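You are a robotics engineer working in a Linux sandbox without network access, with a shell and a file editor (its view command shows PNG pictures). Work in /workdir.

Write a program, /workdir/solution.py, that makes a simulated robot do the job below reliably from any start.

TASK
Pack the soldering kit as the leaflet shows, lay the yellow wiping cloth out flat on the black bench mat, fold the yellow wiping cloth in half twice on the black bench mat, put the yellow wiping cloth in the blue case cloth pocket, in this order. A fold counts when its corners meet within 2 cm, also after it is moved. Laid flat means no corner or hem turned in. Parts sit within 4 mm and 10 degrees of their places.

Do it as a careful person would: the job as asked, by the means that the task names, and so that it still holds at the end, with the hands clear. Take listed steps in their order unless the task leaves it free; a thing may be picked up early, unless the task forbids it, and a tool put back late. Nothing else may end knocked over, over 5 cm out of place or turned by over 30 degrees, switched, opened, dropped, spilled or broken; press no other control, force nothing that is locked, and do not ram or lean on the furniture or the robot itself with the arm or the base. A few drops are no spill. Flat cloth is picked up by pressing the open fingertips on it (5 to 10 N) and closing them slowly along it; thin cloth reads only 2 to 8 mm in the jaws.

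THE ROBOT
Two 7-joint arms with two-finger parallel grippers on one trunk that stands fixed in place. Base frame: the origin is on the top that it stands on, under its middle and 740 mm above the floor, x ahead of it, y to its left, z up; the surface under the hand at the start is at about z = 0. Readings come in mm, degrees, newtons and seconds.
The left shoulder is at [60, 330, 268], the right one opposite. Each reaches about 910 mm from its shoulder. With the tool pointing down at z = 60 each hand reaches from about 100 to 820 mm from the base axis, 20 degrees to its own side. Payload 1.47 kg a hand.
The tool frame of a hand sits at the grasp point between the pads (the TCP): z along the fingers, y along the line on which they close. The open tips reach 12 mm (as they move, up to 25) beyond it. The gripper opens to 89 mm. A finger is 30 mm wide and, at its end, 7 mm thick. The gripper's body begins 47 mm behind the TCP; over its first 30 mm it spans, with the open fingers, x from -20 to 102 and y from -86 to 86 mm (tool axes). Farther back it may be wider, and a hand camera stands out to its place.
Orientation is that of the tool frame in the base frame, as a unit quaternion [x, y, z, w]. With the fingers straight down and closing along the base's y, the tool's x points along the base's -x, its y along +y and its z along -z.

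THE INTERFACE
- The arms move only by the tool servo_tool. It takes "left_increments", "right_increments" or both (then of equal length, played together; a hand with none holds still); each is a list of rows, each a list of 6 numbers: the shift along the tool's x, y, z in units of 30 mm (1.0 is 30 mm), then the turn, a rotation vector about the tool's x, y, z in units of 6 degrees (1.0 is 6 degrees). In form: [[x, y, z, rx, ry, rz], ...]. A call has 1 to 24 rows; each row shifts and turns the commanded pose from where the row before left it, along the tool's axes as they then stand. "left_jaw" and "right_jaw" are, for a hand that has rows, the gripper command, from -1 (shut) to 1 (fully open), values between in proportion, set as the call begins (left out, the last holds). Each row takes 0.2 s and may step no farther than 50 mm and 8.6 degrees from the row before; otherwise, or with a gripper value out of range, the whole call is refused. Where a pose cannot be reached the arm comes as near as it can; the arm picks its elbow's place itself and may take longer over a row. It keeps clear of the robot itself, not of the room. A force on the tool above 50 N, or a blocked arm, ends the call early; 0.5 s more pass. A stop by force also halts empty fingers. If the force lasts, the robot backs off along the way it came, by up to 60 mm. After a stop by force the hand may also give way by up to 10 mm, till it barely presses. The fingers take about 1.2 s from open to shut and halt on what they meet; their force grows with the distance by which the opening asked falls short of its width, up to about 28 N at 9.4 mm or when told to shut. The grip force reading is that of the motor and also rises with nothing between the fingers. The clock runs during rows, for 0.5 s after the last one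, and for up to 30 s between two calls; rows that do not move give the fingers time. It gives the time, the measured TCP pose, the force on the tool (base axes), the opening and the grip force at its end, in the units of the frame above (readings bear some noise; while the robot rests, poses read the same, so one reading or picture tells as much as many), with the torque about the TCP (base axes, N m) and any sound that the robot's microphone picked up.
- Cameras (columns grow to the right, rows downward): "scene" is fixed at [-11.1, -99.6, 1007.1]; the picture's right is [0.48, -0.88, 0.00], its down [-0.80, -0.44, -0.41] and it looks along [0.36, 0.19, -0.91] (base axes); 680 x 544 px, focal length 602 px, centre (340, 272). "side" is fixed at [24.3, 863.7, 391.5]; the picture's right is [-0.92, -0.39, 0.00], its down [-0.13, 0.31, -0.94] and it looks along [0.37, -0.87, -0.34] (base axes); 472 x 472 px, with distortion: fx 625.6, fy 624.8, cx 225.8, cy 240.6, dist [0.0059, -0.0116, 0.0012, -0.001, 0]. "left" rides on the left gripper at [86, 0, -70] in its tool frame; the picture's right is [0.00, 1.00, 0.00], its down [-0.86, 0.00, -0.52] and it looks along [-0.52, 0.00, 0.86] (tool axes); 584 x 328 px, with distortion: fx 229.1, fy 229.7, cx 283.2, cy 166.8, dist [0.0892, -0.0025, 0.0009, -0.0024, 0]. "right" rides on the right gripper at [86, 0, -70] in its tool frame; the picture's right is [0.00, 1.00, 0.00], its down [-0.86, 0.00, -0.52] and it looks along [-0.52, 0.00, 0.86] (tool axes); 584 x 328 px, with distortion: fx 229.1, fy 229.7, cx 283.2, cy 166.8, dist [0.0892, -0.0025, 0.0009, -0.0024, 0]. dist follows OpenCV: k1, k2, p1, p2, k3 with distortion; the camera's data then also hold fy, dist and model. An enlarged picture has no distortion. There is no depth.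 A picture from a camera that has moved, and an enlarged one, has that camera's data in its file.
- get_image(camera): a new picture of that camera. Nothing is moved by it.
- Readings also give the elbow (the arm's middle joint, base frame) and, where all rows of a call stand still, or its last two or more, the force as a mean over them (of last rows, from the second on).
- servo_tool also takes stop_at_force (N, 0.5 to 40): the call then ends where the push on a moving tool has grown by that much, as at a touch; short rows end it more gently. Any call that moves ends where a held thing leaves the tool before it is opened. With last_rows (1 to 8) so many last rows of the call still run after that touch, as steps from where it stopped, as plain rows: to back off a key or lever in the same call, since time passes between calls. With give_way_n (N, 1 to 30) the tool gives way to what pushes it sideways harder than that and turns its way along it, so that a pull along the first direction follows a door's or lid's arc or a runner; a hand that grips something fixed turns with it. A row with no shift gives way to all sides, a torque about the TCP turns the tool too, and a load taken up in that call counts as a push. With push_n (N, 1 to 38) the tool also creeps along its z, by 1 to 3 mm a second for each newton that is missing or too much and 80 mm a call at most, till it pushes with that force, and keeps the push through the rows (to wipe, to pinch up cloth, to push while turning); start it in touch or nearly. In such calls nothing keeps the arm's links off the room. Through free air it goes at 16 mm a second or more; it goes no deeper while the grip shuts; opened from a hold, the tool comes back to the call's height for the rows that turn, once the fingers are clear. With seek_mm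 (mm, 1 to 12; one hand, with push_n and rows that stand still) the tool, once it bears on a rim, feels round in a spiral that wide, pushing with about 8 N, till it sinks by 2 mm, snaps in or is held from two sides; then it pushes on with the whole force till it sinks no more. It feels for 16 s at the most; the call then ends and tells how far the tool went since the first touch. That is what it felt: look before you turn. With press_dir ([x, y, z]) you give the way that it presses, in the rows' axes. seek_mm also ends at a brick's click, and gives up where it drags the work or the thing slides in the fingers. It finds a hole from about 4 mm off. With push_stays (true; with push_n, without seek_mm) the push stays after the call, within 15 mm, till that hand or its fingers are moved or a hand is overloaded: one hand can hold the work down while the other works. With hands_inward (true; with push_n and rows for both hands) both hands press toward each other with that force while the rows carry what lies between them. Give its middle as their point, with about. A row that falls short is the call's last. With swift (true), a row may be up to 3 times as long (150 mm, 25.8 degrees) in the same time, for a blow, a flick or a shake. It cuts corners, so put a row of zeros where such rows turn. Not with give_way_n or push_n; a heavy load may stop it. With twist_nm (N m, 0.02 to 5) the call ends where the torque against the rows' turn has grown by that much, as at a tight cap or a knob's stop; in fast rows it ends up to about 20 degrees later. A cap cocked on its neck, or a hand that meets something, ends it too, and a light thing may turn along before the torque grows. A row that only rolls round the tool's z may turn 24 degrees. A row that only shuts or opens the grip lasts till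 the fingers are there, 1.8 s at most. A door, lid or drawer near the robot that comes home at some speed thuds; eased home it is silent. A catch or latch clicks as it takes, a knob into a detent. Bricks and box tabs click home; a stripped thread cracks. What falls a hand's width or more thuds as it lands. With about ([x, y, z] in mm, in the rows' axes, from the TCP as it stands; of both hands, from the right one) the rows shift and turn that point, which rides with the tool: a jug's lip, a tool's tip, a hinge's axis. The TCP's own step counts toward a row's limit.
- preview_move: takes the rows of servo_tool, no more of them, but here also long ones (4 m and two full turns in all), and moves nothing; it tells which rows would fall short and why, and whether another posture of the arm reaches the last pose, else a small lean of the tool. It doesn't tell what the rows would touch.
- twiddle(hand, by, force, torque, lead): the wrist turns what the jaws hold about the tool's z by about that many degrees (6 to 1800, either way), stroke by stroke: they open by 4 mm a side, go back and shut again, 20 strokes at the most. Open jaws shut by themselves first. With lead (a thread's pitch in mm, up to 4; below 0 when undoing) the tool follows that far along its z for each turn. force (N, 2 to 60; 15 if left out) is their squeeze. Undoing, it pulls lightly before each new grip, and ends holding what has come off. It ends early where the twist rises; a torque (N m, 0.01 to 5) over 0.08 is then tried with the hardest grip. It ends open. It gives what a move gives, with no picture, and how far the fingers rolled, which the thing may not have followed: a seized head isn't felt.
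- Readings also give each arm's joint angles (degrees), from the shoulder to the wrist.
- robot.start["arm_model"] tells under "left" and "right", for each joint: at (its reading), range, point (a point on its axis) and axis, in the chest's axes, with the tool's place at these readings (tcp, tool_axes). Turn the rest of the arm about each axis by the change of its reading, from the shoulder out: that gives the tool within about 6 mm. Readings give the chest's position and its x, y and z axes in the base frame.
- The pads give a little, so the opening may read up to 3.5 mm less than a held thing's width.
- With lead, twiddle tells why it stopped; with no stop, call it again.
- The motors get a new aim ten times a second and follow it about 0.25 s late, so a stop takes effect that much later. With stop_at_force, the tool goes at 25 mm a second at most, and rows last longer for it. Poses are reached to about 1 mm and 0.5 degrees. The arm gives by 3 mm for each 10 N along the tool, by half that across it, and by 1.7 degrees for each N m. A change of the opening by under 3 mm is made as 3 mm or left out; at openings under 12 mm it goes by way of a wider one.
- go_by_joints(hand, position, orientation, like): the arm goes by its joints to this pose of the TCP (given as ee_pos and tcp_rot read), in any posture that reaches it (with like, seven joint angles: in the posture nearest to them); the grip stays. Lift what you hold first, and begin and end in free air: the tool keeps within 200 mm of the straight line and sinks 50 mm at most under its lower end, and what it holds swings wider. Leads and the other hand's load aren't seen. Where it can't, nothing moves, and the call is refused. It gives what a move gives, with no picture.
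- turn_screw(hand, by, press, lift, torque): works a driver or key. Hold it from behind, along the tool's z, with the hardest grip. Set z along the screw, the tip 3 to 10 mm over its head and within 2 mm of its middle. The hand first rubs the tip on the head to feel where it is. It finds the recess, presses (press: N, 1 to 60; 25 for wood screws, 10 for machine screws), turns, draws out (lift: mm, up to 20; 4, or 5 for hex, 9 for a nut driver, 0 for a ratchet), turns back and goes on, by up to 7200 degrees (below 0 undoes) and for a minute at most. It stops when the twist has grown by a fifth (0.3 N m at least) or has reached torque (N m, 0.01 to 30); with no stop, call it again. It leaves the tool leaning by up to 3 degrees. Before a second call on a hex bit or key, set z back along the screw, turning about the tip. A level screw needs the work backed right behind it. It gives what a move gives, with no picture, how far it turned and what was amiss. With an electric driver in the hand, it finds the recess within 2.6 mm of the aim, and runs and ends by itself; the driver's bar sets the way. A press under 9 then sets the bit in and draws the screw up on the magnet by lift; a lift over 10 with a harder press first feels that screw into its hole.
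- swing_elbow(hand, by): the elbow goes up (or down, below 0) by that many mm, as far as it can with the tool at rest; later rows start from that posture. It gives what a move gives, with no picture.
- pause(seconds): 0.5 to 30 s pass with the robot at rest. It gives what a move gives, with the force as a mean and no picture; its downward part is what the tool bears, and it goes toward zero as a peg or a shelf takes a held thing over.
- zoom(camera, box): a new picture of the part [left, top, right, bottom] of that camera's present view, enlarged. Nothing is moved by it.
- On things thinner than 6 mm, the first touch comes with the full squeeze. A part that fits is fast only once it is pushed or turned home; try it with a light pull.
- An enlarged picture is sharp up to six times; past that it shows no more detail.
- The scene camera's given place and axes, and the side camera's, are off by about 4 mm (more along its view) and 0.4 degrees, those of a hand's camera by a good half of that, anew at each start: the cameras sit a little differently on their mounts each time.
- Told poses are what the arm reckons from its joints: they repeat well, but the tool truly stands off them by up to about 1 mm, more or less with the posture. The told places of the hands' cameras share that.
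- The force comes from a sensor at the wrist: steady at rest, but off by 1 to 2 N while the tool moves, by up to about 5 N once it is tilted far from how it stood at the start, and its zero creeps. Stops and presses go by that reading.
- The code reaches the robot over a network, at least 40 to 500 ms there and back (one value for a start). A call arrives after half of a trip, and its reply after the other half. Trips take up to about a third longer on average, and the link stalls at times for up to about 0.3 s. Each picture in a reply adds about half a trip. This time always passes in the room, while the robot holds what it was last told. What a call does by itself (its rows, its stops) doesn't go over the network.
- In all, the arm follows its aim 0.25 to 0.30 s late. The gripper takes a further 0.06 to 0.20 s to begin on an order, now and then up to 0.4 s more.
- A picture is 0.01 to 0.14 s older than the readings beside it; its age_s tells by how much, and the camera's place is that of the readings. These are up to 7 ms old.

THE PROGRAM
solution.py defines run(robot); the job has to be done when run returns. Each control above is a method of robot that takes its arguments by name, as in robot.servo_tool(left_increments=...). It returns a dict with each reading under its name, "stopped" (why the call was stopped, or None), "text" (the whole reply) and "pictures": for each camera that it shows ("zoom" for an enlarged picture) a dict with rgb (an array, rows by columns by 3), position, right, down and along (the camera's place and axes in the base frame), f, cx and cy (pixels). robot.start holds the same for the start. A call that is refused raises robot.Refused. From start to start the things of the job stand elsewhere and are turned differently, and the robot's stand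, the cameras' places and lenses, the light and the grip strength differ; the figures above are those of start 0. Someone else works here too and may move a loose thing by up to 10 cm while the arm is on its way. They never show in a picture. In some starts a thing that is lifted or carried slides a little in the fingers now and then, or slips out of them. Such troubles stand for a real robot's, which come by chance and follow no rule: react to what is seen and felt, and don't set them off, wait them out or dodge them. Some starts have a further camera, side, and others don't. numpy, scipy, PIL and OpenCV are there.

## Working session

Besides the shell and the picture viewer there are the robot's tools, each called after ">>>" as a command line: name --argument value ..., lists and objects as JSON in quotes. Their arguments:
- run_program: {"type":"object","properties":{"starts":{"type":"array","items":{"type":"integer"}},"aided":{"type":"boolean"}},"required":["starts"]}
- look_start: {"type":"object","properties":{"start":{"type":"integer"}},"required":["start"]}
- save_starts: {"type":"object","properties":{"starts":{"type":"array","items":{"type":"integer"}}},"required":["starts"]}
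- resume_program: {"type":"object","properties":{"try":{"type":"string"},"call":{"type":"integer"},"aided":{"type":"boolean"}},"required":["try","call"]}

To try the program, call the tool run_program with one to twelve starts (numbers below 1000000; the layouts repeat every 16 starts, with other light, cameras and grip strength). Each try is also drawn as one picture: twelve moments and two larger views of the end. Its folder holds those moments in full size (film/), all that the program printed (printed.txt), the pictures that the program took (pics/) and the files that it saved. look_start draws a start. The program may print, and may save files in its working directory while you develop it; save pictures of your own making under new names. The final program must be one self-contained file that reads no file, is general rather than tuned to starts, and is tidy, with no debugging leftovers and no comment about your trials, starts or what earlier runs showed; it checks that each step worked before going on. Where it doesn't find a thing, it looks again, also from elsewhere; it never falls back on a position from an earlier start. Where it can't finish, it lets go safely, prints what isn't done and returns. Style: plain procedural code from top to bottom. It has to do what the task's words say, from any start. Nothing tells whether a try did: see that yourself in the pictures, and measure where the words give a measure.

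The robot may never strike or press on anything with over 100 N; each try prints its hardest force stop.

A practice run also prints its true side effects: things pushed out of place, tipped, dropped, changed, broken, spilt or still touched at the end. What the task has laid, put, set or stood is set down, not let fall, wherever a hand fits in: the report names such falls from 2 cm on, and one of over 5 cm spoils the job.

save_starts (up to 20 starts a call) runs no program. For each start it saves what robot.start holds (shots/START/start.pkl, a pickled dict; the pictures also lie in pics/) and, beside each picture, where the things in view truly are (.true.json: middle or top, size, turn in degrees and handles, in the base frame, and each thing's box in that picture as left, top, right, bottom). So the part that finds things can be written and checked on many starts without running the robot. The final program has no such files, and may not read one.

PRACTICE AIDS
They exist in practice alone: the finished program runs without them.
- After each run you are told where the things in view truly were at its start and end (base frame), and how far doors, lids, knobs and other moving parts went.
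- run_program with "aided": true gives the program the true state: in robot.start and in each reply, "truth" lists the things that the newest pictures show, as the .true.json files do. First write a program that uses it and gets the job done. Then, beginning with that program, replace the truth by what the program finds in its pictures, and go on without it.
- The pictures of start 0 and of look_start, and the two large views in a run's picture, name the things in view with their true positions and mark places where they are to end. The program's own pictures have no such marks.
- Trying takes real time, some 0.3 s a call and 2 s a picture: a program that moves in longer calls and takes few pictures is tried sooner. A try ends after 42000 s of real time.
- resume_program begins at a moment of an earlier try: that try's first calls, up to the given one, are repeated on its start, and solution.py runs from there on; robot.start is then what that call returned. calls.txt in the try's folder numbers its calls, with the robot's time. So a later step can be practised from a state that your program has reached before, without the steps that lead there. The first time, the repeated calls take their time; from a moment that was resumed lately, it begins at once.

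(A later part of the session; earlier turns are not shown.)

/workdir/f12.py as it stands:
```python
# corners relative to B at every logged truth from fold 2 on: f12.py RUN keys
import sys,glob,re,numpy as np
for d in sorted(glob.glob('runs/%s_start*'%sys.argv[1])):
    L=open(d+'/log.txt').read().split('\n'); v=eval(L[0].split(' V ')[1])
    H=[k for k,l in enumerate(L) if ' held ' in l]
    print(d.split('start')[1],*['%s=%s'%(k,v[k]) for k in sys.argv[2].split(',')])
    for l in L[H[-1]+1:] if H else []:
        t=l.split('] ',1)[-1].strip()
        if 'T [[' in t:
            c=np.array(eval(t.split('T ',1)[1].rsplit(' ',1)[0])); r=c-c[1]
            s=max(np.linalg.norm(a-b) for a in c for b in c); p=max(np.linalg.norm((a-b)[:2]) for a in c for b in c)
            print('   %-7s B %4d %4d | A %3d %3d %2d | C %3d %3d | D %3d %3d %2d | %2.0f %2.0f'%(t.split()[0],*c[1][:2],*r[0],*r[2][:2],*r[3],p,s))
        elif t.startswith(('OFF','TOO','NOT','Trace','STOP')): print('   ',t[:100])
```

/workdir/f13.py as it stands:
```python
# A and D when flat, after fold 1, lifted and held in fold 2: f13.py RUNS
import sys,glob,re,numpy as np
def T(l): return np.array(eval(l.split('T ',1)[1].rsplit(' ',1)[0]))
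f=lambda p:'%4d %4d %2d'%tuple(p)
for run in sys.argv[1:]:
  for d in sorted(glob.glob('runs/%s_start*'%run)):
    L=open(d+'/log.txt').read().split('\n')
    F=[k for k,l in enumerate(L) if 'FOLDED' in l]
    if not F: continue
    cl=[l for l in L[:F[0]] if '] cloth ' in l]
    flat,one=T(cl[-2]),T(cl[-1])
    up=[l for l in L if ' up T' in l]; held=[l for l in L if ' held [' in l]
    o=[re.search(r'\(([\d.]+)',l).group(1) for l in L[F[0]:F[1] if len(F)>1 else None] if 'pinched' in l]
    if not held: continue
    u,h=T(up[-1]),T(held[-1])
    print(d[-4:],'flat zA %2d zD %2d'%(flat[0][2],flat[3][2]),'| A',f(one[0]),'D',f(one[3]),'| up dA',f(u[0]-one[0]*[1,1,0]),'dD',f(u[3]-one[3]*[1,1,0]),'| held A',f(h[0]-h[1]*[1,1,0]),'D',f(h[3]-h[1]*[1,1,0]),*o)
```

>>> run_program --starts '[4232,4252,4270,4287,4291,4315,4320,4341,4354,4374,4394,4413]' --aided true

```text
start 4232: the program ran to its end; ended at 655 s after 470 calls; force stops 0; side effects: none; picture: runs/060_start4232/film.png
truly, at the start (base frame, mm): orange gas can middle [393.0, 208.0, 55.0], turned 156.0 degrees; heat gel bottle middle [258.0, 232.0, 40.0], turned -124.0 degrees; red fitting brush middle [275.0, 175.0, 13.0], turned -90.0 degrees; blue fitting brush middle [279.0, 135.0, 13.0], turned -90.0 degrees; small flux tin middle [440.0, 26.0, 18.0], turned -74.0 degrees; green solder reel middle [411.0, 129.0, 23.0], turned -109.0 degrees; red tape spool middle [297.0, 6.0, 14.0], turned -52.0 degrees; brown abrasive block middle [185.0, 56.0, 15.0], turned 13.0 degrees; small olive box middle [153.0, 169.0, 16.0], turned -138.0 degrees; yellow wiping cloth middle [261.0, -132.0, 9.0], its own corners [[128.0, -57.0, 1.0], [123.0, -240.0, 1.0], [396.0, -259.0, 1.0],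 [395.0, -24.0, 3.0]], 63% lying open; black bench mat top [323.0, 100.0, 2.0], turned 90.0 degrees; blue case cloth pocket top [431.0, 430.0, 4.0], turned 90.0 degrees; soldering kit leaflet middle [595.0, 90.0, 133.0], turned -90.0 degrees; blue soldering case middle [345.0, 430.0, 19.0], turned -90.0 degrees; yellow pipe tail middle [363.0, -286.0, 49.0], turned 90.0 degrees; blue pipe tail middle [311.0, -286.0, 49.0], turned 90.0 degrees
truly, at the end (base frame, mm): orange gas can middle [316.0, 505.0, 57.0], turned 156.0 degrees; heat gel bottle middle [316.0, 443.0, 42.0], turned -123.0 degrees; red fitting brush middle [315.0, 393.0, 64.0], turned 179.0 degrees; blue fitting brush middle [315.0, 349.0, 64.0], turned -159.0 degrees; small flux tin middle [253.0, 501.0, 20.0], turned -74.0 degrees; green solder reel middle [253.0, 426.0, 25.0], turned -109.0 degrees; red tape spool middle [253.0, 357.0, 16.0], turned -46.0 degrees; brown abrasive block middle [196.0, 478.0, 17.0], turned 90.0 degrees; small olive box middle [196.0, 374.0, 18.0], turned 90.0 degrees; yellow wiping cloth middle [426.0, 422.0, 10.0], its own corners [[499.0, 348.0, 14.0], [492.0, 348.0, 5.0], [498.0, 349.0, 5.0], [491.0, 343.0, 10.0]], 25% lying open; black bench mat top [323.0, 100.0, 2.0], turned 90.0 degrees; blue case cloth pocket top [432.0, 430.0, 4.0], turned 90.0 degrees; manifold leaflet middle [509.0, -570.0, 133.0], turned -90.0 degrees; push-fit stop end middle [194.0, -559.0, 15.0], turned 90.0 degrees; yellow valve handle middle [188.0, -610.0, 10.0], turned -99.0 degrees; blue soldering case middle [345.0, 430.0, 19.0], turned -90.0 degrees

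start 4252: the program ran to its end; ended at 838 s after 454 calls; force stops 0; side effects: none; picture: runs/060_start4252/film.png
truly, at the start (base frame, mm): orange gas can middle [455.0, -57.0, 55.0], turned 147.0 degrees; heat gel bottle middle [426.0, 22.0, 40.0], turned 18.0 degrees; red fitting brush middle [281.0, 63.0, 13.0], turned -71.0 degrees; blue fitting brush middle [280.0, 0.0, 13.0], turned -90.0 degrees; small flux tin middle [353.0, -80.0, 18.0], turned 10.0 degrees; green solder reel middle [382.0, 130.0, 23.0], turned -97.0 degrees; red tape spool middle [153.0, -70.0, 14.0], turned 13.0 degrees; brown abrasive block middle [244.0, -71.0, 15.0], turned 41.0 degrees; small olive box middle [214.0, 135.0, 16.0], turned -163.0 degrees; yellow wiping cloth middle [309.0, -221.0, 6.0], its own corners [[175.0, -148.0, 3.0], [168.0, -327.0, 1.0], [441.0, -354.0, 1.0], [446.0, -119.0, 4.0]], 64% lying open; black bench mat top [322.0, 0.0, 2.0], turned 90.0 degrees; blue case cloth pocket top [431.0, 330.0, 4.0], turned 90.0 degrees; blue soldering case middle [345.0, 330.0, 19.0], turned -90.0 degrees; soldering kit leaflet middle [595.0, -10.0, 133.0], turned -90.0 degrees; yellow pipe tail middle [363.0, -386.0, 49.0], turned 90.0 degrees; blue pipe tail middle [311.0, -386.0, 49.0], turned 90.0 degrees
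truly, at the end (base frame, mm): orange gas can middle [315.0, 405.0, 57.0], turned 147.0 degrees; heat gel bottle middle [315.0, 344.0, 42.0], turned 17.0 degrees; red fitting brush middle [314.0, 293.0, 64.0], turned -179.0 degrees; blue fitting brush middle [314.0, 249.0, 64.0], turned -177.0 degrees; small flux tin middle [253.0, 400.0, 20.0], turned 11.0 degrees; green solder reel middle [252.0, 326.0, 25.0], turned -97.0 degrees; red tape spool middle [253.0, 258.0, 16.0], turned 15.0 degrees; brown abrasive block middle [196.0, 379.0, 17.0], turned 90.0 degrees; small olive box middle [196.0, 275.0, 18.0], turned -91.0 degrees; yellow wiping cloth middle [428.0, 313.0, 12.0], its own corners [[501.0, 245.0, 14.0], [472.0, 225.0, 27.0], [497.0, 247.0, 5.0], [503.0, 243.0, 10.0]], 26% lying open; black bench mat top [322.0, 0.0, 2.0], turned 90.0 degrees; blue case cloth pocket top [431.0, 330.0, 4.0], turned 90.0 degrees; manifold leaflet middle [509.0, -670.0, 133.0], turned -90.0 degrees; new cartridge middle [205.0, 665.0, 30.0], turned 90.0 degrees; blue pipe tail middle [311.0, -386.0, 49.0], turned 90.0 degrees; pressure reducer leaflet middle [468.0, 805.0, 133.0], turned -90.0 degrees

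start 4270: the program ran to its end; ended at 609 s after 330 calls; force stops 0; side effects: none; picture: runs/060_start4270/film.png
truly, at the start (base frame, mm): orange gas can middle [407.0, 72.0, 55.0], turned -15.0 degrees; heat gel bottle middle [372.0, 142.0, 40.0], turned 36.0 degrees; red fitting brush middle [303.0, 54.0, 13.0], turned -81.0 degrees; blue fitting brush middle [368.0, -4.0, 13.0], turned -90.0 degrees; small flux tin middle [161.0, 74.0, 18.0], turned 126.0 degrees; green solder reel middle [298.0, 134.0, 23.0], turned 163.0 degrees; red tape spool middle [263.0, -79.0, 14.0], turned -82.0 degrees; brown abrasive block middle [201.0, -99.0, 15.0], turned -98.0 degrees; small olive box middle [215.0, 148.0, 16.0], turned -6.0 degrees; yellow wiping cloth middle [335.0, -220.0, 10.0], its own corners [[215.0, -136.0, 16.0], [192.0, -320.0, 1.0], [464.0, -350.0, 1.0], [475.0, -121.0, 3.0]], 64% lying open; black bench mat top [322.0, 0.0, 2.0], turned 90.0 degrees; blue case cloth pocket top [431.0, 330.0, 4.0], turned 90.0 degrees; soldering kit leaflet middle [595.0, -10.0, 133.0], turned -90.0 degrees; yellow pipe tail middle [363.0, -386.0, 49.0], turned 90.0 degrees; blue soldering case middle [345.0, 330.0, 19.0], turned -90.0 degrees; blue pipe tail middle [311.0, -386.0, 49.0], turned 90.0 degrees
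truly, at the end (base frame, mm): orange gas can middle [316.0, 405.0, 57.0], turned -22.0 degrees; heat gel bottle middle [316.0, 343.0, 42.0], turned 36.0 degrees; red fitting brush middle [316.0, 292.0, 64.0], turned 177.0 degrees; blue fitting brush middle [315.0, 248.0, 64.0], turned -162.0 degrees; small flux tin middle [161.0, 74.0, 18.0], turned 126.0 degrees; green solder reel middle [253.0, 189.0, 24.0], turned -156.0 degrees; red tape spool middle [253.0, 257.0, 16.0], turned -81.0 degrees; brown abrasive block middle [201.0, -99.0, 15.0], turned -98.0 degrees; small olive box middle [337.0, 30.0, 16.0], turned 15.0 degrees; yellow wiping cloth middle [335.0, -220.0, 10.0], its own corners [[215.0, -136.0, 16.0], [192.0, -320.0, 1.0], [464.0, -350.0, 1.0], [475.0, -121.0, 3.0]], 64% lying open; black bench mat top [322.0, 0.0, 2.0], turned 90.0 degrees; blue case cloth pocket top [431.0, 330.0, 4.0], turned 90.0 degrees; manifold leaflet middle [509.0, -670.0, 133.0], turned -90.0 degrees; new cartridge middle [205.0, 665.0, 30.0], turned 90.0 degrees; push-fit stop end middle [194.0, -553.0, 15.0], turned 90.0 degrees; blue pipe tail middle [311.0, -386.0, 49.0], turned 90.0 degrees
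Not done: the solder reel is not packed

start 4287: the program ran to its end; ended at 808 s after 504 calls; force stops 0; side effects: none; picture: runs/060_start4287/film.png
truly, at the start (base frame, mm): orange gas can middle [439.0, -145.0, 55.0], turned 21.0 degrees; heat gel bottle middle [458.0, 14.0, 40.0], turned 153.0 degrees; red fitting brush middle [272.0, -26.0, 13.0], turned -97.0 degrees; blue fitting brush middle [237.0, -79.0, 13.0], turned -85.0 degrees; small flux tin middle [353.0, -159.0, 18.0], turned -89.0 degrees; green solder reel middle [388.0, -37.0, 23.0], turned -59.0 degrees; red tape spool middle [203.0, 37.0, 14.0], turned -10.0 degrees; brown abrasive block middle [301.0, 50.0, 15.0], turned -175.0 degrees; small olive box middle [260.0, -192.0, 16.0], turned -12.0 degrees; yellow wiping cloth middle [309.0, -321.0, 6.0], its own corners [[175.0, -248.0, 3.0], [167.0, -427.0, 1.0], [441.0, -454.0, 1.0], [446.0, -220.0, 4.0]], 64% lying open; black bench mat top [322.0, -100.0, 2.0], turned 90.0 degrees; blue case cloth pocket top [431.0, 230.0, 4.0], turned 90.0 degrees; yellow pipe tail middle [363.0, -486.0, 49.0], turned 90.0 degrees; soldering kit leaflet middle [595.0, -110.0, 133.0], turned -90.0 degrees; blue pipe tail middle [311.0, -486.0, 49.0], turned 90.0 degrees; white pipe liner middle [363.0, -534.0, 17.0], turned 90.0 degrees
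truly, at the end (base frame, mm): orange gas can middle [315.0, 304.0, 57.0], turned 21.0 degrees; heat gel bottle middle [316.0, 243.0, 42.0], turned 152.0 degrees; red fitting brush middle [315.0, 192.0, 64.0], turned -179.0 degrees; blue fitting brush middle [316.0, 147.0, 64.0], turned 180.0 degrees; small flux tin middle [253.0, 300.0, 20.0], turned -126.0 degrees; green solder reel middle [252.0, 227.0, 25.0], turned -60.0 degrees; red tape spool middle [252.0, 158.0, 16.0], turned -12.0 degrees; brown abrasive block middle [197.0, 278.0, 17.0], turned 91.0 degrees; small olive box middle [196.0, 175.0, 18.0], turned -90.0 degrees; yellow wiping cloth middle [419.0, 212.0, 10.0], its own corners [[489.0, 139.0, 15.0], [483.0, 132.0, 5.0], [487.0, 133.0, 6.0], [483.0, 134.0, 8.0]], 25% lying open; black bench mat top [322.0, -100.0, 2.0], turned 90.0 degrees; blue case cloth pocket top [432.0, 230.0, 4.0], turned 90.0 degrees; blue pipe tail middle [311.0, -486.0, 49.0], turned 90.0 degrees; yellow pipe tail middle [363.0, -486.0, 49.0], turned 90.0 degrees; red pipe tail middle [259.0, -486.0, 49.0], turned 90.0 degrees; white pipe liner middle [311.0, -534.0, 17.0], turned 90.0 degrees

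start 4291: the program ran to its end; ended at 733 s after 503 calls; force stops 2, the hardest at 50 N; side effects: none; picture: runs/060_start4291/film.png
truly, at the start (base frame, mm): orange gas can middle [390.0, 125.0, 55.0], turned 40.0 degrees; heat gel bottle middle [376.0, 191.0, 40.0], turned 178.0 degrees; red fitting brush middle [274.0, 161.0, 13.0], turned -105.0 degrees; blue fitting brush middle [271.0, 101.0, 13.0], turned -94.0 degrees; small flux tin middle [361.0, 23.0, 18.0], turned -59.0 degrees; green solder reel middle [417.0, 264.0, 23.0], turned 90.0 degrees; red tape spool middle [172.0, 187.0, 14.0], turned -177.0 degrees; brown abrasive block middle [213.0, 31.0, 15.0], turned -50.0 degrees; small olive box middle [217.0, 251.0, 16.0], turned -154.0 degrees; yellow wiping cloth middle [256.0, -123.0, 10.0], its own corners [[124.0, -45.0, 1.0], [117.0, -227.0, 1.0], [390.0, -250.0, 1.0], [392.0, -16.0, 3.0]], 64% lying open; black bench mat top [323.0, 100.0, 2.0], turned 90.0 degrees; blue case cloth pocket top [431.0, 430.0, 4.0], turned 90.0 degrees; soldering kit leaflet middle [595.0, 90.0, 133.0], turned -90.0 degrees; blue soldering case middle [345.0, 430.0, 19.0], turned -90.0 degrees; yellow pipe tail middle [363.0, -286.0, 49.0], turned 90.0 degrees; blue pipe tail middle [311.0, -286.0, 49.0], turned 90.0 degrees
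truly, at the end (base frame, mm): orange gas can middle [316.0, 505.0, 57.0], turned 42.0 degrees; heat gel bottle middle [315.0, 443.0, 42.0], turned 176.0 degrees; red fitting brush middle [315.0, 392.0, 64.0], turned -178.0 degrees; blue fitting brush middle [314.0, 348.0, 64.0], turned -179.0 degrees; small flux tin middle [253.0, 500.0, 20.0], turned -58.0 degrees; green solder reel middle [253.0, 426.0, 25.0], turned 90.0 degrees; red tape spool middle [253.0, 357.0, 16.0], turned 155.0 degrees; brown abrasive block middle [195.0, 478.0, 17.0], turned -91.0 degrees; small olive box middle [196.0, 374.0, 18.0], turned -90.0 degrees; yellow wiping cloth middle [424.0, 421.0, 12.0], its own corners [[494.0, 350.0, 16.0], [487.0, 346.0, 5.0], [491.0, 343.0, 7.0], [489.0, 344.0, 9.0]], 24% lying open; black bench mat top [323.0, 100.0, 2.0], turned 90.0 degrees; blue case cloth pocket top [431.0, 430.0, 4.0], turned 90.0 degrees; manifold leaflet middle [509.0, -570.0, 133.0], turned -90.0 degrees; push-fit stop end middle [194.0, -559.0, 15.0], turned 90.0 degrees; yellow valve handle middle [188.0, -610.0, 10.0], turned -99.0 degrees; push-fit stop end middle [182.0, -506.0, 15.0], turned 90.0 degrees

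start 4315: the program ran to its end; ended at 632 s after 433 calls; force stops 0; side effects: none; picture: runs/060_start4315/film.png
truly, at the start (base frame, mm): orange gas can middle [417.0, -236.0, 55.0], turned -126.0 degrees; heat gel bottle middle [177.0, -150.0, 40.0], turned 168.0 degrees; red fitting brush middle [275.0, -120.0, 13.0], turned -89.0 degrees; blue fitting brush middle [278.0, -178.0, 13.0], turned -83.0 degrees; small flux tin middle [385.0, -163.0, 18.0], turned 90.0 degrees; green solder reel middle [430.0, -90.0, 23.0], turned 159.0 degrees; red tape spool middle [346.0, -257.0, 14.0], turned 71.0 degrees; brown abrasive block middle [208.0, -238.0, 15.0], turned 170.0 degrees; small olive box middle [268.0, -49.0, 16.0], turned -135.0 degrees; yellow wiping cloth middle [309.0, -421.0, 6.0], its own corners [[175.0, -348.0, 3.0], [167.0, -527.0, 1.0], [441.0, -554.0, 1.0], [446.0, -320.0, 4.0]], 64% lying open; black bench mat top [322.0, -200.0, 2.0], turned 90.0 degrees; blue case cloth pocket top [431.0, 130.0, 4.0], turned 90.0 degrees; soldering kit leaflet middle [595.0, -210.0, 133.0], turned -90.0 degrees; yellow pipe tail middle [363.0, -586.0, 49.0], turned 90.0 degrees; blue pipe tail middle [311.0, -586.0, 49.0], turned 90.0 degrees; blue soldering case middle [345.0, 130.0, 19.0], turned -90.0 degrees
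truly, at the end (base frame, mm): orange gas can middle [316.0, 203.0, 57.0], turned -126.0 degrees; heat gel bottle middle [316.0, 142.0, 42.0], turned 168.0 degrees; red fitting brush middle [315.0, 91.0, 64.0], turned 178.0 degrees; blue fitting brush middle [315.0, 48.0, 64.0], turned 179.0 degrees; small flux tin middle [255.0, 200.0, 20.0], turned 90.0 degrees; green solder reel middle [253.0, 127.0, 25.0], turned 159.0 degrees; red tape spool middle [254.0, 56.0, 16.0], turned 72.0 degrees; brown abrasive block middle [196.0, 179.0, 17.0], turned 89.0 degrees; small olive box middle [195.0, 75.0, 18.0], turned -91.0 degrees; yellow wiping cloth middle [426.0, 123.0, 11.0], its own corners [[491.0, 47.0, 19.0], [484.0, 44.0, 5.0], [499.0, 50.0, 5.0], [486.0, 34.0, 11.0]], 26% lying open; black bench mat top [322.0, -200.0, 2.0], turned 90.0 degrees; blue case cloth pocket top [432.0, 130.0, 4.0], turned 90.0 degrees; pressure reducer leaflet middle [469.0, 605.0, 133.0], turned -90.0 degrees; blue pipe tail middle [311.0, -586.0, 49.0], turned 90.0 degrees; yellow pipe tail middle [363.0, -586.0, 49.0], turned 90.0 degrees; red pipe tail middle [259.0, -586.0, 49.0], turned 90.0 degrees

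start 4320: the program ran to its end; ended at 834 s after 484 calls; force stops 0; side effects: none; picture: runs/060_start4320/film.png
truly, at the start (base frame, mm): orange gas can middle [416.0, -84.0, 55.0], turned -84.0 degrees; heat gel bottle middle [418.0, 152.0, 40.0], turned -45.0 degrees; red fitting brush middle [262.0, 80.0, 13.0], turned -93.0 degrees; blue fitting brush middle [235.0, 25.0, 13.0], turned -85.0 degrees; small flux tin middle [388.0, 42.0, 18.0], turned 101.0 degrees; green solder reel middle [335.0, 143.0, 23.0], turned 116.0 degrees; red tape spool middle [408.0, -26.0, 14.0], turned -177.0 degrees; brown abrasive block middle [288.0, -53.0, 15.0], turned -81.0 degrees; small olive box middle [221.0, 145.0, 16.0], turned 37.0 degrees; yellow wiping cloth middle [309.0, -221.0, 6.0], its own corners [[175.0, -148.0, 3.0], [168.0, -327.0, 1.0], [441.0, -354.0, 1.0], [446.0, -119.0, 4.0]], 64% lying open; black bench mat top [322.0, 0.0, 2.0], turned 90.0 degrees; blue case cloth pocket top [431.0, 330.0, 4.0], turned 90.0 degrees; blue soldering case middle [345.0, 330.0, 19.0], turned -90.0 degrees; soldering kit leaflet middle [595.0, -10.0, 133.0], turned -90.0 degrees; yellow pipe tail middle [363.0, -386.0, 49.0], turned 90.0 degrees; blue pipe tail middle [311.0, -386.0, 49.0], turned 90.0 degrees
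truly, at the end (base frame, mm): orange gas can middle [315.0, 406.0, 57.0], turned -90.0 degrees; heat gel bottle middle [315.0, 344.0, 42.0], turned -45.0 degrees; red fitting brush middle [315.0, 291.0, 64.0], turned 180.0 degrees; blue fitting brush middle [314.0, 248.0, 64.0], turned -156.0 degrees; small flux tin middle [253.0, 400.0, 20.0], turned 103.0 degrees; green solder reel middle [253.0, 327.0, 25.0], turned 116.0 degrees; red tape spool middle [253.0, 259.0, 16.0], turned -146.0 degrees; brown abrasive block middle [196.0, 378.0, 17.0], turned -91.0 degrees; small olive box middle [195.0, 276.0, 18.0], turned 90.0 degrees; yellow wiping cloth middle [430.0, 314.0, 11.0], its own corners [[495.0, 245.0, 20.0], [493.0, 239.0, 5.0], [502.0, 241.0, 5.0], [491.0, 233.0, 18.0]], 26% lying open; black bench mat top [322.0, 0.0, 2.0], turned 90.0 degrees; blue case cloth pocket top [431.0, 330.0, 4.0], turned 90.0 degrees; manifold leaflet middle [509.0, -670.0, 133.0], turned -90.0 degrees; new cartridge middle [205.0, 665.0, 30.0], turned 90.0 degrees; blue pipe tail middle [311.0, -386.0, 49.0], turned 90.0 degrees; yellow pipe tail middle [363.0, -386.0, 49.0], turned 90.0 degrees

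start 4341: the program ran to its end; ended at 685 s after 429 calls; force stops 0; side effects: none; picture: runs/060_start4341/film.png
truly, at the start (base frame, mm): orange gas can middle [144.0, -132.0, 54.0], turned -35.0 degrees; heat gel bottle middle [379.0, -120.0, 40.0], turned -20.0 degrees; red fitting brush middle [277.0, -82.0, 13.0], turned -87.0 degrees; blue fitting brush middle [264.0, -140.0, 13.0], turned -89.0 degrees; small flux tin middle [361.0, -231.0, 18.0], turned -56.0 degrees; green solder reel middle [396.0, -12.0, 23.0], turned 59.0 degrees; red tape spool middle [308.0, -8.0, 14.0], turned 142.0 degrees; brown abrasive block middle [266.0, -235.0, 15.0], turned 95.0 degrees; small olive box middle [193.0, 25.0, 16.0], turned -14.0 degrees; yellow wiping cloth middle [296.0, -385.0, 9.0], its own corners [[164.0, -305.0, 3.0], [154.0, -486.0, 1.0], [426.0, -516.0, 1.0], [434.0, -282.0, 3.0]], 64% lying open; black bench mat top [323.0, -150.0, 2.0], turned 90.0 degrees; blue case cloth pocket top [431.0, 180.0, 4.0], turned 90.0 degrees; yellow pipe tail middle [363.0, -536.0, 49.0], turned 90.0 degrees; blue pipe tail middle [311.0, -536.0, 49.0], turned 90.0 degrees; soldering kit leaflet middle [595.0, -160.0, 133.0], turned -90.0 degrees; white pipe liner middle [363.0, -584.0, 17.0], turned 90.0 degrees
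truly, at the end (base frame, mm): orange gas can middle [315.0, 254.0, 57.0], turned -35.0 degrees; heat gel bottle middle [315.0, 194.0, 42.0], turned -20.0 degrees; red fitting brush middle [315.0, 142.0, 64.0], turned 178.0 degrees; blue fitting brush middle [315.0, 97.0, 64.0], turned 180.0 degrees; small flux tin middle [252.0, 251.0, 20.0], turned -58.0 degrees; green solder reel middle [253.0, 176.0, 25.0], turned 59.0 degrees; red tape spool middle [253.0, 107.0, 16.0], turned 141.0 degrees; brown abrasive block middle [196.0, 228.0, 17.0], turned 91.0 degrees; small olive box middle [196.0, 126.0, 18.0], turned -90.0 degrees; yellow wiping cloth middle [430.0, 159.0, 11.0], its own corners [[506.0, 93.0, 16.0], [478.0, 75.0, 28.0], [504.0, 93.0, 5.0], [504.0, 91.0, 11.0]], 26% lying open; black bench mat top [323.0, -150.0, 2.0], turned 90.0 degrees; blue case cloth pocket top [431.0, 180.0, 4.0], turned 90.0 degrees; pressure reducer leaflet middle [469.0, 655.0, 133.0], turned -90.0 degrees; blue pipe tail middle [311.0, -536.0, 49.0], turned 90.0 degrees; yellow pipe tail middle [363.0, -536.0, 49.0], turned 90.0 degrees; red pipe tail middle [259.0, -536.0, 49.0], turned 90.0 degrees

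start 4354: the program ran to its end; ended at 619 s after 438 calls; force stops 0; side effects: none; picture: runs/060_start4354/film.png
truly, at the start (base frame, mm): orange gas can middle [353.0, -46.0, 55.0], turned 63.0 degrees; heat gel bottle middle [300.0, 157.0, 40.0], turned 151.0 degrees; red fitting brush middle [269.0, 68.0, 13.0], turned -103.0 degrees; blue fitting brush middle [240.0, -13.0, 13.0], turned -92.0 degrees; small flux tin middle [386.0, 68.0, 18.0], turned -91.0 degrees; green solder reel middle [393.0, 159.0, 23.0], turned 167.0 degrees; red tape spool middle [424.0, -3.0, 14.0], turned -36.0 degrees; brown abrasive block middle [174.0, -62.0, 15.0], turned -7.0 degrees; small olive box middle [197.0, 145.0, 16.0], turned -27.0 degrees; yellow wiping cloth middle [309.0, -221.0, 6.0], its own corners [[175.0, -148.0, 3.0], [167.0, -327.0, 1.0], [441.0, -354.0, 1.0], [446.0, -120.0, 4.0]], 64% lying open; black bench mat top [322.0, 0.0, 2.0], turned 90.0 degrees; blue case cloth pocket top [431.0, 330.0, 4.0], turned 90.0 degrees; soldering kit leaflet middle [595.0, -10.0, 133.0], turned -90.0 degrees; blue soldering case middle [345.0, 330.0, 19.0], turned -90.0 degrees; yellow pipe tail middle [363.0, -386.0, 49.0], turned 90.0 degrees; blue pipe tail middle [311.0, -386.0, 49.0], turned 90.0 degrees
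truly, at the end (base frame, mm): orange gas can middle [316.0, 404.0, 57.0], turned 63.0 degrees; heat gel bottle middle [315.0, 343.0, 42.0], turned 150.0 degrees; red fitting brush middle [315.0, 291.0, 64.0], turned 179.0 degrees; blue fitting brush middle [315.0, 249.0, 64.0], turned 177.0 degrees; small flux tin middle [252.0, 399.0, 20.0], turned -92.0 degrees; green solder reel middle [253.0, 326.0, 25.0], turned 169.0 degrees; red tape spool middle [253.0, 257.0, 16.0], turned -37.0 degrees; brown abrasive block middle [195.0, 377.0, 17.0], turned -90.0 degrees; small olive box middle [196.0, 275.0, 18.0], turned -90.0 degrees; yellow wiping cloth middle [423.0, 323.0, 12.0], its own corners [[494.0, 246.0, 15.0], [491.0, 257.0, 5.0], [496.0, 254.0, 6.0], [488.0, 244.0, 9.0]], 23% lying open; black bench mat top [322.0, 0.0, 2.0], turned 90.0 degrees; blue case cloth pocket top [432.0, 330.0, 4.0], turned 90.0 degrees; manifold leaflet middle [509.0, -670.0, 133.0], turned -90.0 degrees; new cartridge middle [205.0, 665.0, 30.0], turned 90.0 degrees; blue pipe tail middle [311.0, -386.0, 49.0], turned 90.0 degrees; yellow pipe tail middle [363.0, -386.0, 49.0], turned 90.0 degrees

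start 4374: the program ran to its end; ended at 801 s after 433 calls; force stops 0; side effects: none; picture: runs/060_start4374/film.png
truly, at the start (base frame, mm): orange gas can middle [426.0, -42.0, 55.0], turned -14.0 degrees; heat gel bottle middle [400.0, 42.0, 40.0], turned 58.0 degrees; red fitting brush middle [299.0, 78.0, 13.0], turned -91.0 degrees; blue fitting brush middle [295.0, 28.0, 13.0], turned -90.0 degrees; small flux tin middle [338.0, -61.0, 18.0], turned -90.0 degrees; green solder reel middle [388.0, 146.0, 23.0], turned -134.0 degrees; red tape spool middle [233.0, -70.0, 14.0], turned 8.0 degrees; brown abrasive block middle [169.0, -12.0, 15.0], turned 106.0 degrees; small olive box middle [293.0, 140.0, 16.0], turned -148.0 degrees; yellow wiping cloth middle [309.0, -221.0, 6.0], its own corners [[175.0, -148.0, 3.0], [168.0, -327.0, 1.0], [441.0, -354.0, 1.0], [446.0, -119.0, 4.0]], 64% lying open; black bench mat top [322.0, 0.0, 2.0], turned 90.0 degrees; blue case cloth pocket top [431.0, 330.0, 4.0], turned 90.0 degrees; soldering kit leaflet middle [595.0, -10.0, 133.0], turned -90.0 degrees; yellow pipe tail middle [363.0, -386.0, 49.0], turned 90.0 degrees; blue pipe tail middle [311.0, -386.0, 49.0], turned 90.0 degrees; blue soldering case middle [345.0, 330.0, 19.0], turned -90.0 degrees
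truly, at the end (base frame, mm): orange gas can middle [316.0, 405.0, 57.0], turned -14.0 degrees; heat gel bottle middle [314.0, 343.0, 42.0], turned 58.0 degrees; red fitting brush middle [314.0, 292.0, 64.0], turned 179.0 degrees; blue fitting brush middle [315.0, 248.0, 64.0], turned 178.0 degrees; small flux tin middle [252.0, 399.0, 20.0], turned -90.0 degrees; green solder reel middle [252.0, 327.0, 25.0], turned -134.0 degrees; red tape spool middle [253.0, 258.0, 16.0], turned 9.0 degrees; brown abrasive block middle [195.0, 378.0, 17.0], turned 90.0 degrees; small olive box middle [196.0, 276.0, 18.0], turned -89.0 degrees; yellow wiping cloth middle [426.0, 313.0, 11.0], its own corners [[507.0, 249.0, 16.0], [481.0, 228.0, 6.0], [502.0, 241.0, 5.0], [498.0, 241.0, 11.0]], 26% lying open; black bench mat top [322.0, 0.0, 2.0], turned 90.0 degrees; blue case cloth pocket top [431.0, 330.0, 4.0], turned 90.0 degrees; manifold leaflet middle [509.0, -670.0, 133.0], turned -90.0 degrees; push-fit stop end middle [194.0, -553.0, 15.0], turned 90.0 degrees; blue pipe tail middle [311.0, -386.0, 49.0], turned 90.0 degrees; yellow pipe tail middle [363.0, -386.0, 49.0], turned 90.0 degrees

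start 4394: the program ran to its end; ended at 1225 s after 733 calls; force stops 0; side effects: none; picture: runs/060_start4394/film.png
truly, at the start (base frame, mm): orange gas can middle [400.0, 23.0, 55.0], turned 100.0 degrees; heat gel bottle middle [413.0, 119.0, 40.0], turned 48.0 degrees; red fitting brush middle [272.0, 64.0, 13.0], turned -105.0 degrees; blue fitting brush middle [273.0, -33.0, 13.0], turned -107.0 degrees; small flux tin middle [423.0, -59.0, 18.0], turned -27.0 degrees; green solder reel middle [290.0, 145.0, 23.0], turned 38.0 degrees; red tape spool middle [149.0, 45.0, 14.0], turned -128.0 degrees; brown abrasive block middle [146.0, -36.0, 15.0], turned 162.0 degrees; small olive box middle [182.0, 160.0, 16.0], turned 69.0 degrees; yellow wiping cloth middle [309.0, -221.0, 6.0], its own corners [[175.0, -148.0, 3.0], [167.0, -327.0, 1.0], [441.0, -354.0, 1.0], [446.0, -120.0, 4.0]], 64% lying open; black bench mat top [322.0, 0.0, 2.0], turned 90.0 degrees; blue case cloth pocket top [431.0, 330.0, 4.0], turned 90.0 degrees; soldering kit leaflet middle [595.0, -10.0, 133.0], turned -90.0 degrees; yellow pipe tail middle [363.0, -386.0, 49.0], turned 90.0 degrees; blue pipe tail middle [311.0, -386.0, 49.0], turned 90.0 degrees; blue soldering case middle [345.0, 330.0, 19.0], turned -90.0 degrees
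truly, at the end (base frame, mm): orange gas can middle [315.0, 405.0, 57.0], turned 98.0 degrees; heat gel bottle middle [315.0, 343.0, 42.0], turned 46.0 degrees; red fitting brush middle [314.0, 292.0, 64.0], turned -175.0 degrees; blue fitting brush middle [315.0, 247.0, 64.0], turned -176.0 degrees; small flux tin middle [423.0, -59.0, 18.0], turned -27.0 degrees; green solder reel middle [196.0, 274.0, 33.0], turned 103.0 degrees; red tape spool middle [255.0, 258.0, 16.0], turned -119.0 degrees; brown abrasive block middle [146.0, -36.0, 15.0], turned 162.0 degrees; small olive box middle [232.0, 121.0, 16.0], turned 71.0 degrees; yellow wiping cloth middle [309.0, -221.0, 6.0], its own corners [[175.0, -148.0, 3.0], [167.0, -327.0, 1.0], [441.0, -354.0, 1.0], [446.0, -120.0, 4.0]], 64% lying open; black bench mat top [322.0, 0.0, 2.0], turned 90.0 degrees; blue case cloth pocket top [432.0, 330.0, 4.0], turned 90.0 degrees; manifold leaflet middle [509.0, -670.0, 133.0], turned -90.0 degrees; push-fit stop end middle [194.0, -553.0, 15.0], turned 90.0 degrees; blue pipe tail middle [311.0, -386.0, 49.0], turned 90.0 degrees; yellow pipe tail middle [363.0, -386.0, 49.0], turned 90.0 degrees
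Not done: the solder reel is not packed

start 4413: the program ran to its end; ended at 712 s after 438 calls; force stops 0; side effects: none; picture: runs/060_start4413/film.png
truly, at the start (base frame, mm): orange gas can middle [250.0, 136.0, 55.0], turned -14.0 degrees; heat gel bottle middle [410.0, 127.0, 40.0], turned 23.0 degrees; red fitting brush middle [288.0, 69.0, 13.0], turned -89.0 degrees; blue fitting brush middle [286.0, -2.0, 13.0], turned -90.0 degrees; small flux tin middle [402.0, 57.0, 18.0], turned -2.0 degrees; green solder reel middle [356.0, -70.0, 23.0], turned 85.0 degrees; red tape spool middle [153.0, 45.0, 14.0], turned 54.0 degrees; brown abrasive block middle [247.0, -91.0, 15.0], turned -33.0 degrees; small olive box middle [165.0, 146.0, 16.0], turned -16.0 degrees; yellow wiping cloth middle [339.0, -221.0, 10.0], its own corners [[208.0, -139.0, 3.0], [196.0, -319.0, 1.0], [468.0, -352.0, 1.0], [479.0, -119.0, 3.0]], 64% lying open; black bench mat top [322.0, 0.0, 2.0], turned 90.0 degrees; blue case cloth pocket top [431.0, 330.0, 4.0], turned 90.0 degrees; blue soldering case middle [345.0, 330.0, 19.0], turned -90.0 degrees; soldering kit leaflet middle [595.0, -10.0, 133.0], turned -90.0 degrees; yellow pipe tail middle [363.0, -386.0, 49.0], turned 90.0 degrees; blue pipe tail middle [311.0, -386.0, 49.0], turned 90.0 degrees
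truly, at the end (base frame, mm): orange gas can middle [314.0, 405.0, 57.0], turned -14.0 degrees; heat gel bottle middle [315.0, 344.0, 42.0], turned 24.0 degrees; red fitting brush middle [315.0, 292.0, 64.0], turned -175.0 degrees; blue fitting brush middle [315.0, 248.0, 64.0], turned -173.0 degrees; small flux tin middle [252.0, 399.0, 20.0], turned -3.0 degrees; green solder reel middle [253.0, 327.0, 25.0], turned 85.0 degrees; red tape spool middle [252.0, 258.0, 16.0], turned 53.0 degrees; brown abrasive block middle [196.0, 377.0, 17.0], turned -89.0 degrees; small olive box middle [195.0, 275.0, 18.0], turned -90.0 degrees; yellow wiping cloth middle [422.0, 326.0, 11.0], its own corners [[482.0, 249.0, 18.0], [484.0, 247.0, 5.0], [489.0, 248.0, 6.0], [489.0, 247.0, 12.0]], 24% lying open; black bench mat top [322.0, 0.0, 2.0], turned 90.0 degrees; blue case cloth pocket top [431.0, 330.0, 4.0], turned 90.0 degrees; manifold leaflet middle [509.0, -670.0, 133.0], turned -90.0 degrees; blue pipe tail middle [311.0, -386.0, 49.0], turned 90.0 degrees; yellow pipe tail middle [363.0, -386.0, 49.0], turned 90.0 degrees; pressure reducer leaflet middle [468.0, 805.0, 133.0], turned -90.0 degrees
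```

```bash
cd /workdir; python3 f12.py 060 along2,pre,reach4,off4,soft; python3 f13.py 060
```

```text
4232 along2=45 pre=0 reach4=50 off4=0 soft=1
   laid    B  120 -167 | A  -5  -1 23 | C   6  -5 | D  -5  -9 13 | 12 26
   i27     B  120 -167 | A   2  -6  8 | C   7  -5 | D  -2 -10  6 | 10 12
   cloth   B  120 -167 | A   2  -6  8 | C   7  -5 | D  -2 -10  6 | 10 12
   lifted  B  123 -137 | A   3   0  8 | C   7   2 | D  -2  -3  7 | 10 12
   in      B  170  248 | A   7   0  9 | C   6   1 | D  -1  -5  5 |  9 11
   cloth   B  170  247 | A   7   0  9 | C   6   1 | D  -1  -5  5 |  9 11
4252 along2=58 pre=0 reach4=58 off4=0 soft=0
   laid    B  125 -165 | A  -2  -2 18 | C   5  -3 | D   3 -10 12 | 10 18
   i58     B  125 -165 | A   0  -8  9 | C   5  -3 | D   5 -11 10 | 12 16
   i17     B  125 -165 | A   2  -8  7 | C   5  -3 | D   6 -11  6 | 13 14
   cloth   B  125 -165 | A   2  -8  7 | C   5  -3 | D   6 -11  6 | 13 14
   lifted  B  121 -163 | A  17  23  7 | C  15  27 | D  19  22  6 | 31 31
   in      B  150  224 | A  29  21 -14 | C  25  23 | D  30  19 -17 | 36 41
   cloth   B  149  224 | A  29  20 -13 | C  25  22 | D  31  18 -17 | 36 40
4270 along2=70 pre=1 reach4=66 off4=0 soft=1
    NOT DONE the solder reel is not packed
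4287 along2=45 pre=0 reach4=58 off4=-12 soft=0
   laid    B  122 -171 | A  -1   7 19 | C   7   1 | D   2  -2 11 | 10 21
   i50     B  122 -171 | A   1   0 11 | C   7   1 | D   3  -4  5 |  7 12
   i17     B  122 -171 | A   3  -1  9 | C   7   1 | D   3  -4  3 |  7 10
   cloth   B  122 -171 | A   3  -1  9 | C   7   1 | D   3  -4  3 |  7 10
   lifted  B  122 -153 | A   8   7 10 | C   5   0 | D   3   2  5 | 11 15
   in      B  161  235 | A   5   6 11 | C   3   1 | D   0   1  4 |  8 13
   cloth   B  160  232 | A   6   7 10 | C   4   1 | D   0   2  3 |  9 14
4291 along2=58 pre=0 reach4=66 off4=-12 soft=1
   laid    B  123 -165 | A  -2   2 22 | C   4  -6 | D   2  -7  9 | 10 23
   i17     B  123 -165 | A   2  -2  9 | C   4  -6 | D   3  -6  7 |  7 10
   cloth   B  123 -165 | A   2  -2  9 | C   4  -6 | D   3  -6  7 |  7 10
   lifted  B  123 -135 | A   3   2  9 | C   4  -3 | D   2  -2  7 |  5 10
   in      B  164  248 | A   6   2 10 | C   4  -2 | D   3  -2  4 |  6 12
   cloth   B  164  246 | A   7   4 11 | C   4  -3 | D   2  -2  4 |  8 14
4315 along2=58 pre=1 reach4=50 off4=-12 soft=0
   laid    B  117 -170 | A  -8   1 19 | C  14   6 | D  -3 -15 16 | 27 31
   i22     B  117 -170 | A  -2  -4 10 | C  17   6 | D   0 -16  6 | 28 28
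   cloth   B  117 -170 | A  -2  -4 10 | C  17   6 | D   0 -16  6 | 28 28
   lifted  B  116 -140 | A  -1   1 11 | C  15   6 | D  -1 -11  7 | 23 24
   in      B  162  244 | A   7   3 13 | C  15   5 | D   2 -11  6 | 21 21
   cloth   B  162  243 | A   7   3 14 | C  15   6 | D   2 -10  6 | 21 21
4320 along2=45 pre=0 reach4=50 off4=0 soft=1
   laid    B  122 -165 | A   0  13 21 | C  11   1 | D  -1   4 25 | 16 28
   i27     B  122 -165 | A   2   1 14 | C  11   1 | D  -4 -11 11 | 19 22
   cloth   B  122 -165 | A   2   1 14 | C  11   1 | D  -4 -11 11 | 19 22
   lifted  B  122 -143 | A   2   7 16 | C  11   2 | D  -3  -6 12 | 16 20
   in      B  171  241 | A   2   7 15 | C   9   2 | D  -2  -6 13 | 14 19
   cloth   B  171  240 | A   2   6 15 | C   9   2 | D  -2  -6 13 | 14 19
4341 along2=58 pre=0 reach4=58 off4=0 soft=0
   laid    B  122 -171 | A  -4   7 26 | C   5  -1 | D   0  -5 17 | 13 28
   i58     B  122 -171 | A  -1  -6 10 | C   6  -1 | D   0  -8  9 |  9 12
   i17     B  122 -171 | A   1  -6  8 | C   5  -1 | D   1  -8  6 |  8 10
   cloth   B  122 -171 | A   1  -6  8 | C   5  -1 | D   1  -8  6 |  8 10
   lifted  B  119 -165 | A  18  25  8 | C  20  26 | D  18  23  5 | 33 33
   in      B  155  224 | A  28  22 -13 | C  27  20 | D  26  18 -16 | 36 41
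   cloth   B  155  224 | A  28  18 -12 | C  26  18 | D  26  16 -17 | 33 39
4354 along2=70 pre=1 reach4=66 off4=0 soft=1
   laid    B  121 -166 | A  -6   0 24 | C   7  -3 | D  -4 -11 10 | 14 27
   i70     B  121 -166 | A  -3  -5 11 | C   7  -3 | D  -2 -11  7 | 12 15
   i17     B  121 -166 | A   1  -7 10 | C   7  -3 | D  -2 -12  4 | 13 13
   cloth   B  121 -166 | A   1  -7 10 | C   7  -3 | D  -2 -12  4 | 13 13
   lifted  B  124 -129 | A   3  -6  8 | C   7  -1 | D  -1  -9  3 | 11 11
   in      B  169  258 | A   5 -12  7 | C   6  -3 | D  -2 -13  3 | 13 15
   cloth   B  169  257 | A   3 -11 10 | C   5  -3 | D  -3 -13  4 | 13 15
4374 along2=45 pre=0 reach4=58 off4=-12 soft=0
   laid    B  117 -169 | A   2   5 24 | C  10  -4 | D   2  -9 10 | 14 27
   i50     B  117 -169 | A   5  -6 10 | C  10  -4 | D   3 -10  7 | 11 13
   i17     B  117 -169 | A   8  -7  9 | C  10  -5 | D   3 -10  6 | 11 14
   cloth   B  117 -169 | A   8  -7  9 | C  10  -5 | D   3 -10  6 | 11 14
   lifted  B  118 -152 | A  12   5 10 | C  12   4 | D   6   2  6 | 13 16
   in      B  160  228 | A  25  19 10 | C  22  14 | D  17  14  4 | 31 33
   cloth   B  160  228 | A  26  21 10 | C  21  13 | D  17  13  5 | 33 35
4394 along2=58 pre=0 reach4=66 off4=-12 soft=1
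    NOT DONE the solder reel is not packed
4413 along2=58 pre=1 reach4=50 off4=-12 soft=0
   laid    B  119 -160 | A -19  -3 24 | C   2 -11 | D   1 -13 10 | 22 33
   i22     B  119 -160 | A -13 -12 13 | C   2 -11 | D   1 -13 10 | 18 22
   cloth   B  119 -160 | A -13 -12 13 | C   2 -11 | D   1 -13 10 | 18 22
   lifted  B  115 -133 | A -10  -2 12 | C   4  -1 | D   3  -3  9 | 14 17
   in      B  160  249 | A  -3   1 13 | C   4   0 | D   5  -1  7 |  8 14
   cloth   B  159  247 | A  -2   2 13 | C   5   1 | D   5   0  7 |  7 14
4232 flat zA  7 zD  3 | A  116  169  3 D  114  164  5 | up dA   -7  -16  4 dD   -9   -9  9 | held A  -11   55 13 D  -13   55 16 6.1
4252 flat zA  7 zD  3 | A  106  173  3 D  110  166  3 | up dA  -15  -15  4 dD  -13   -5 11 | held A   -9   54 14 D   -5   55 17 6.4
4287 flat zA  9 zD  3 | A  119  167  3 D  120  164  4 | up dA   -3  -24  8 dD   -8  -11 18 | held A   -3   52 18 D   -2   56 26 5.9
4291 flat zA  7 zD  3 | A  119  170  3 D  120  165  7 | up dA  -17  -14  3 dD  -12   -6 14 | held A   -6   53 11 D   -2   55 21 5.5
4315 flat zA  9 zD  3 | A  119  167  3 D  120  165  5 | up dA  -17  -16 19 dD  -18   -3 25 | held A   -9   56 28 D   -5   61 33 4.1
4320 flat zA  4 zD  5 | A  120  170  3 D  114  165  5 | up dA    3  -51 15 dD    2  -44 15 | held A    7   48 21 D    1   52 22 10.5 3.2
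4341 flat zA 12 zD  3 | A  119  167  3 D  120  163  4 | up dA  -15  -13  4 dD  -15   -4 11 | held A   -7   60 14 D   -4   62 19 6.0
4354 flat zA  4 zD  5 | A  119  169  3 D  114  163  9 | up dA  -11   -6  3 dD  -10    0  4 | held A   -8   59 10 D   -9   59 12 5.6
4374 flat zA  8 zD  4 | A  120  167  3 D  119  163  5 | up dA   -6  -20  7 dD   -8  -11 18 | held A    0   50 15 D   -1   52 21 5.9
4413 flat zA  4 zD  4 | A  106  175  3 D  118  164  3 | up dA  -13  -19  6 dD  -17   -3 11 | held A  -27   51 14 D  -12   -4 34 3.2
```

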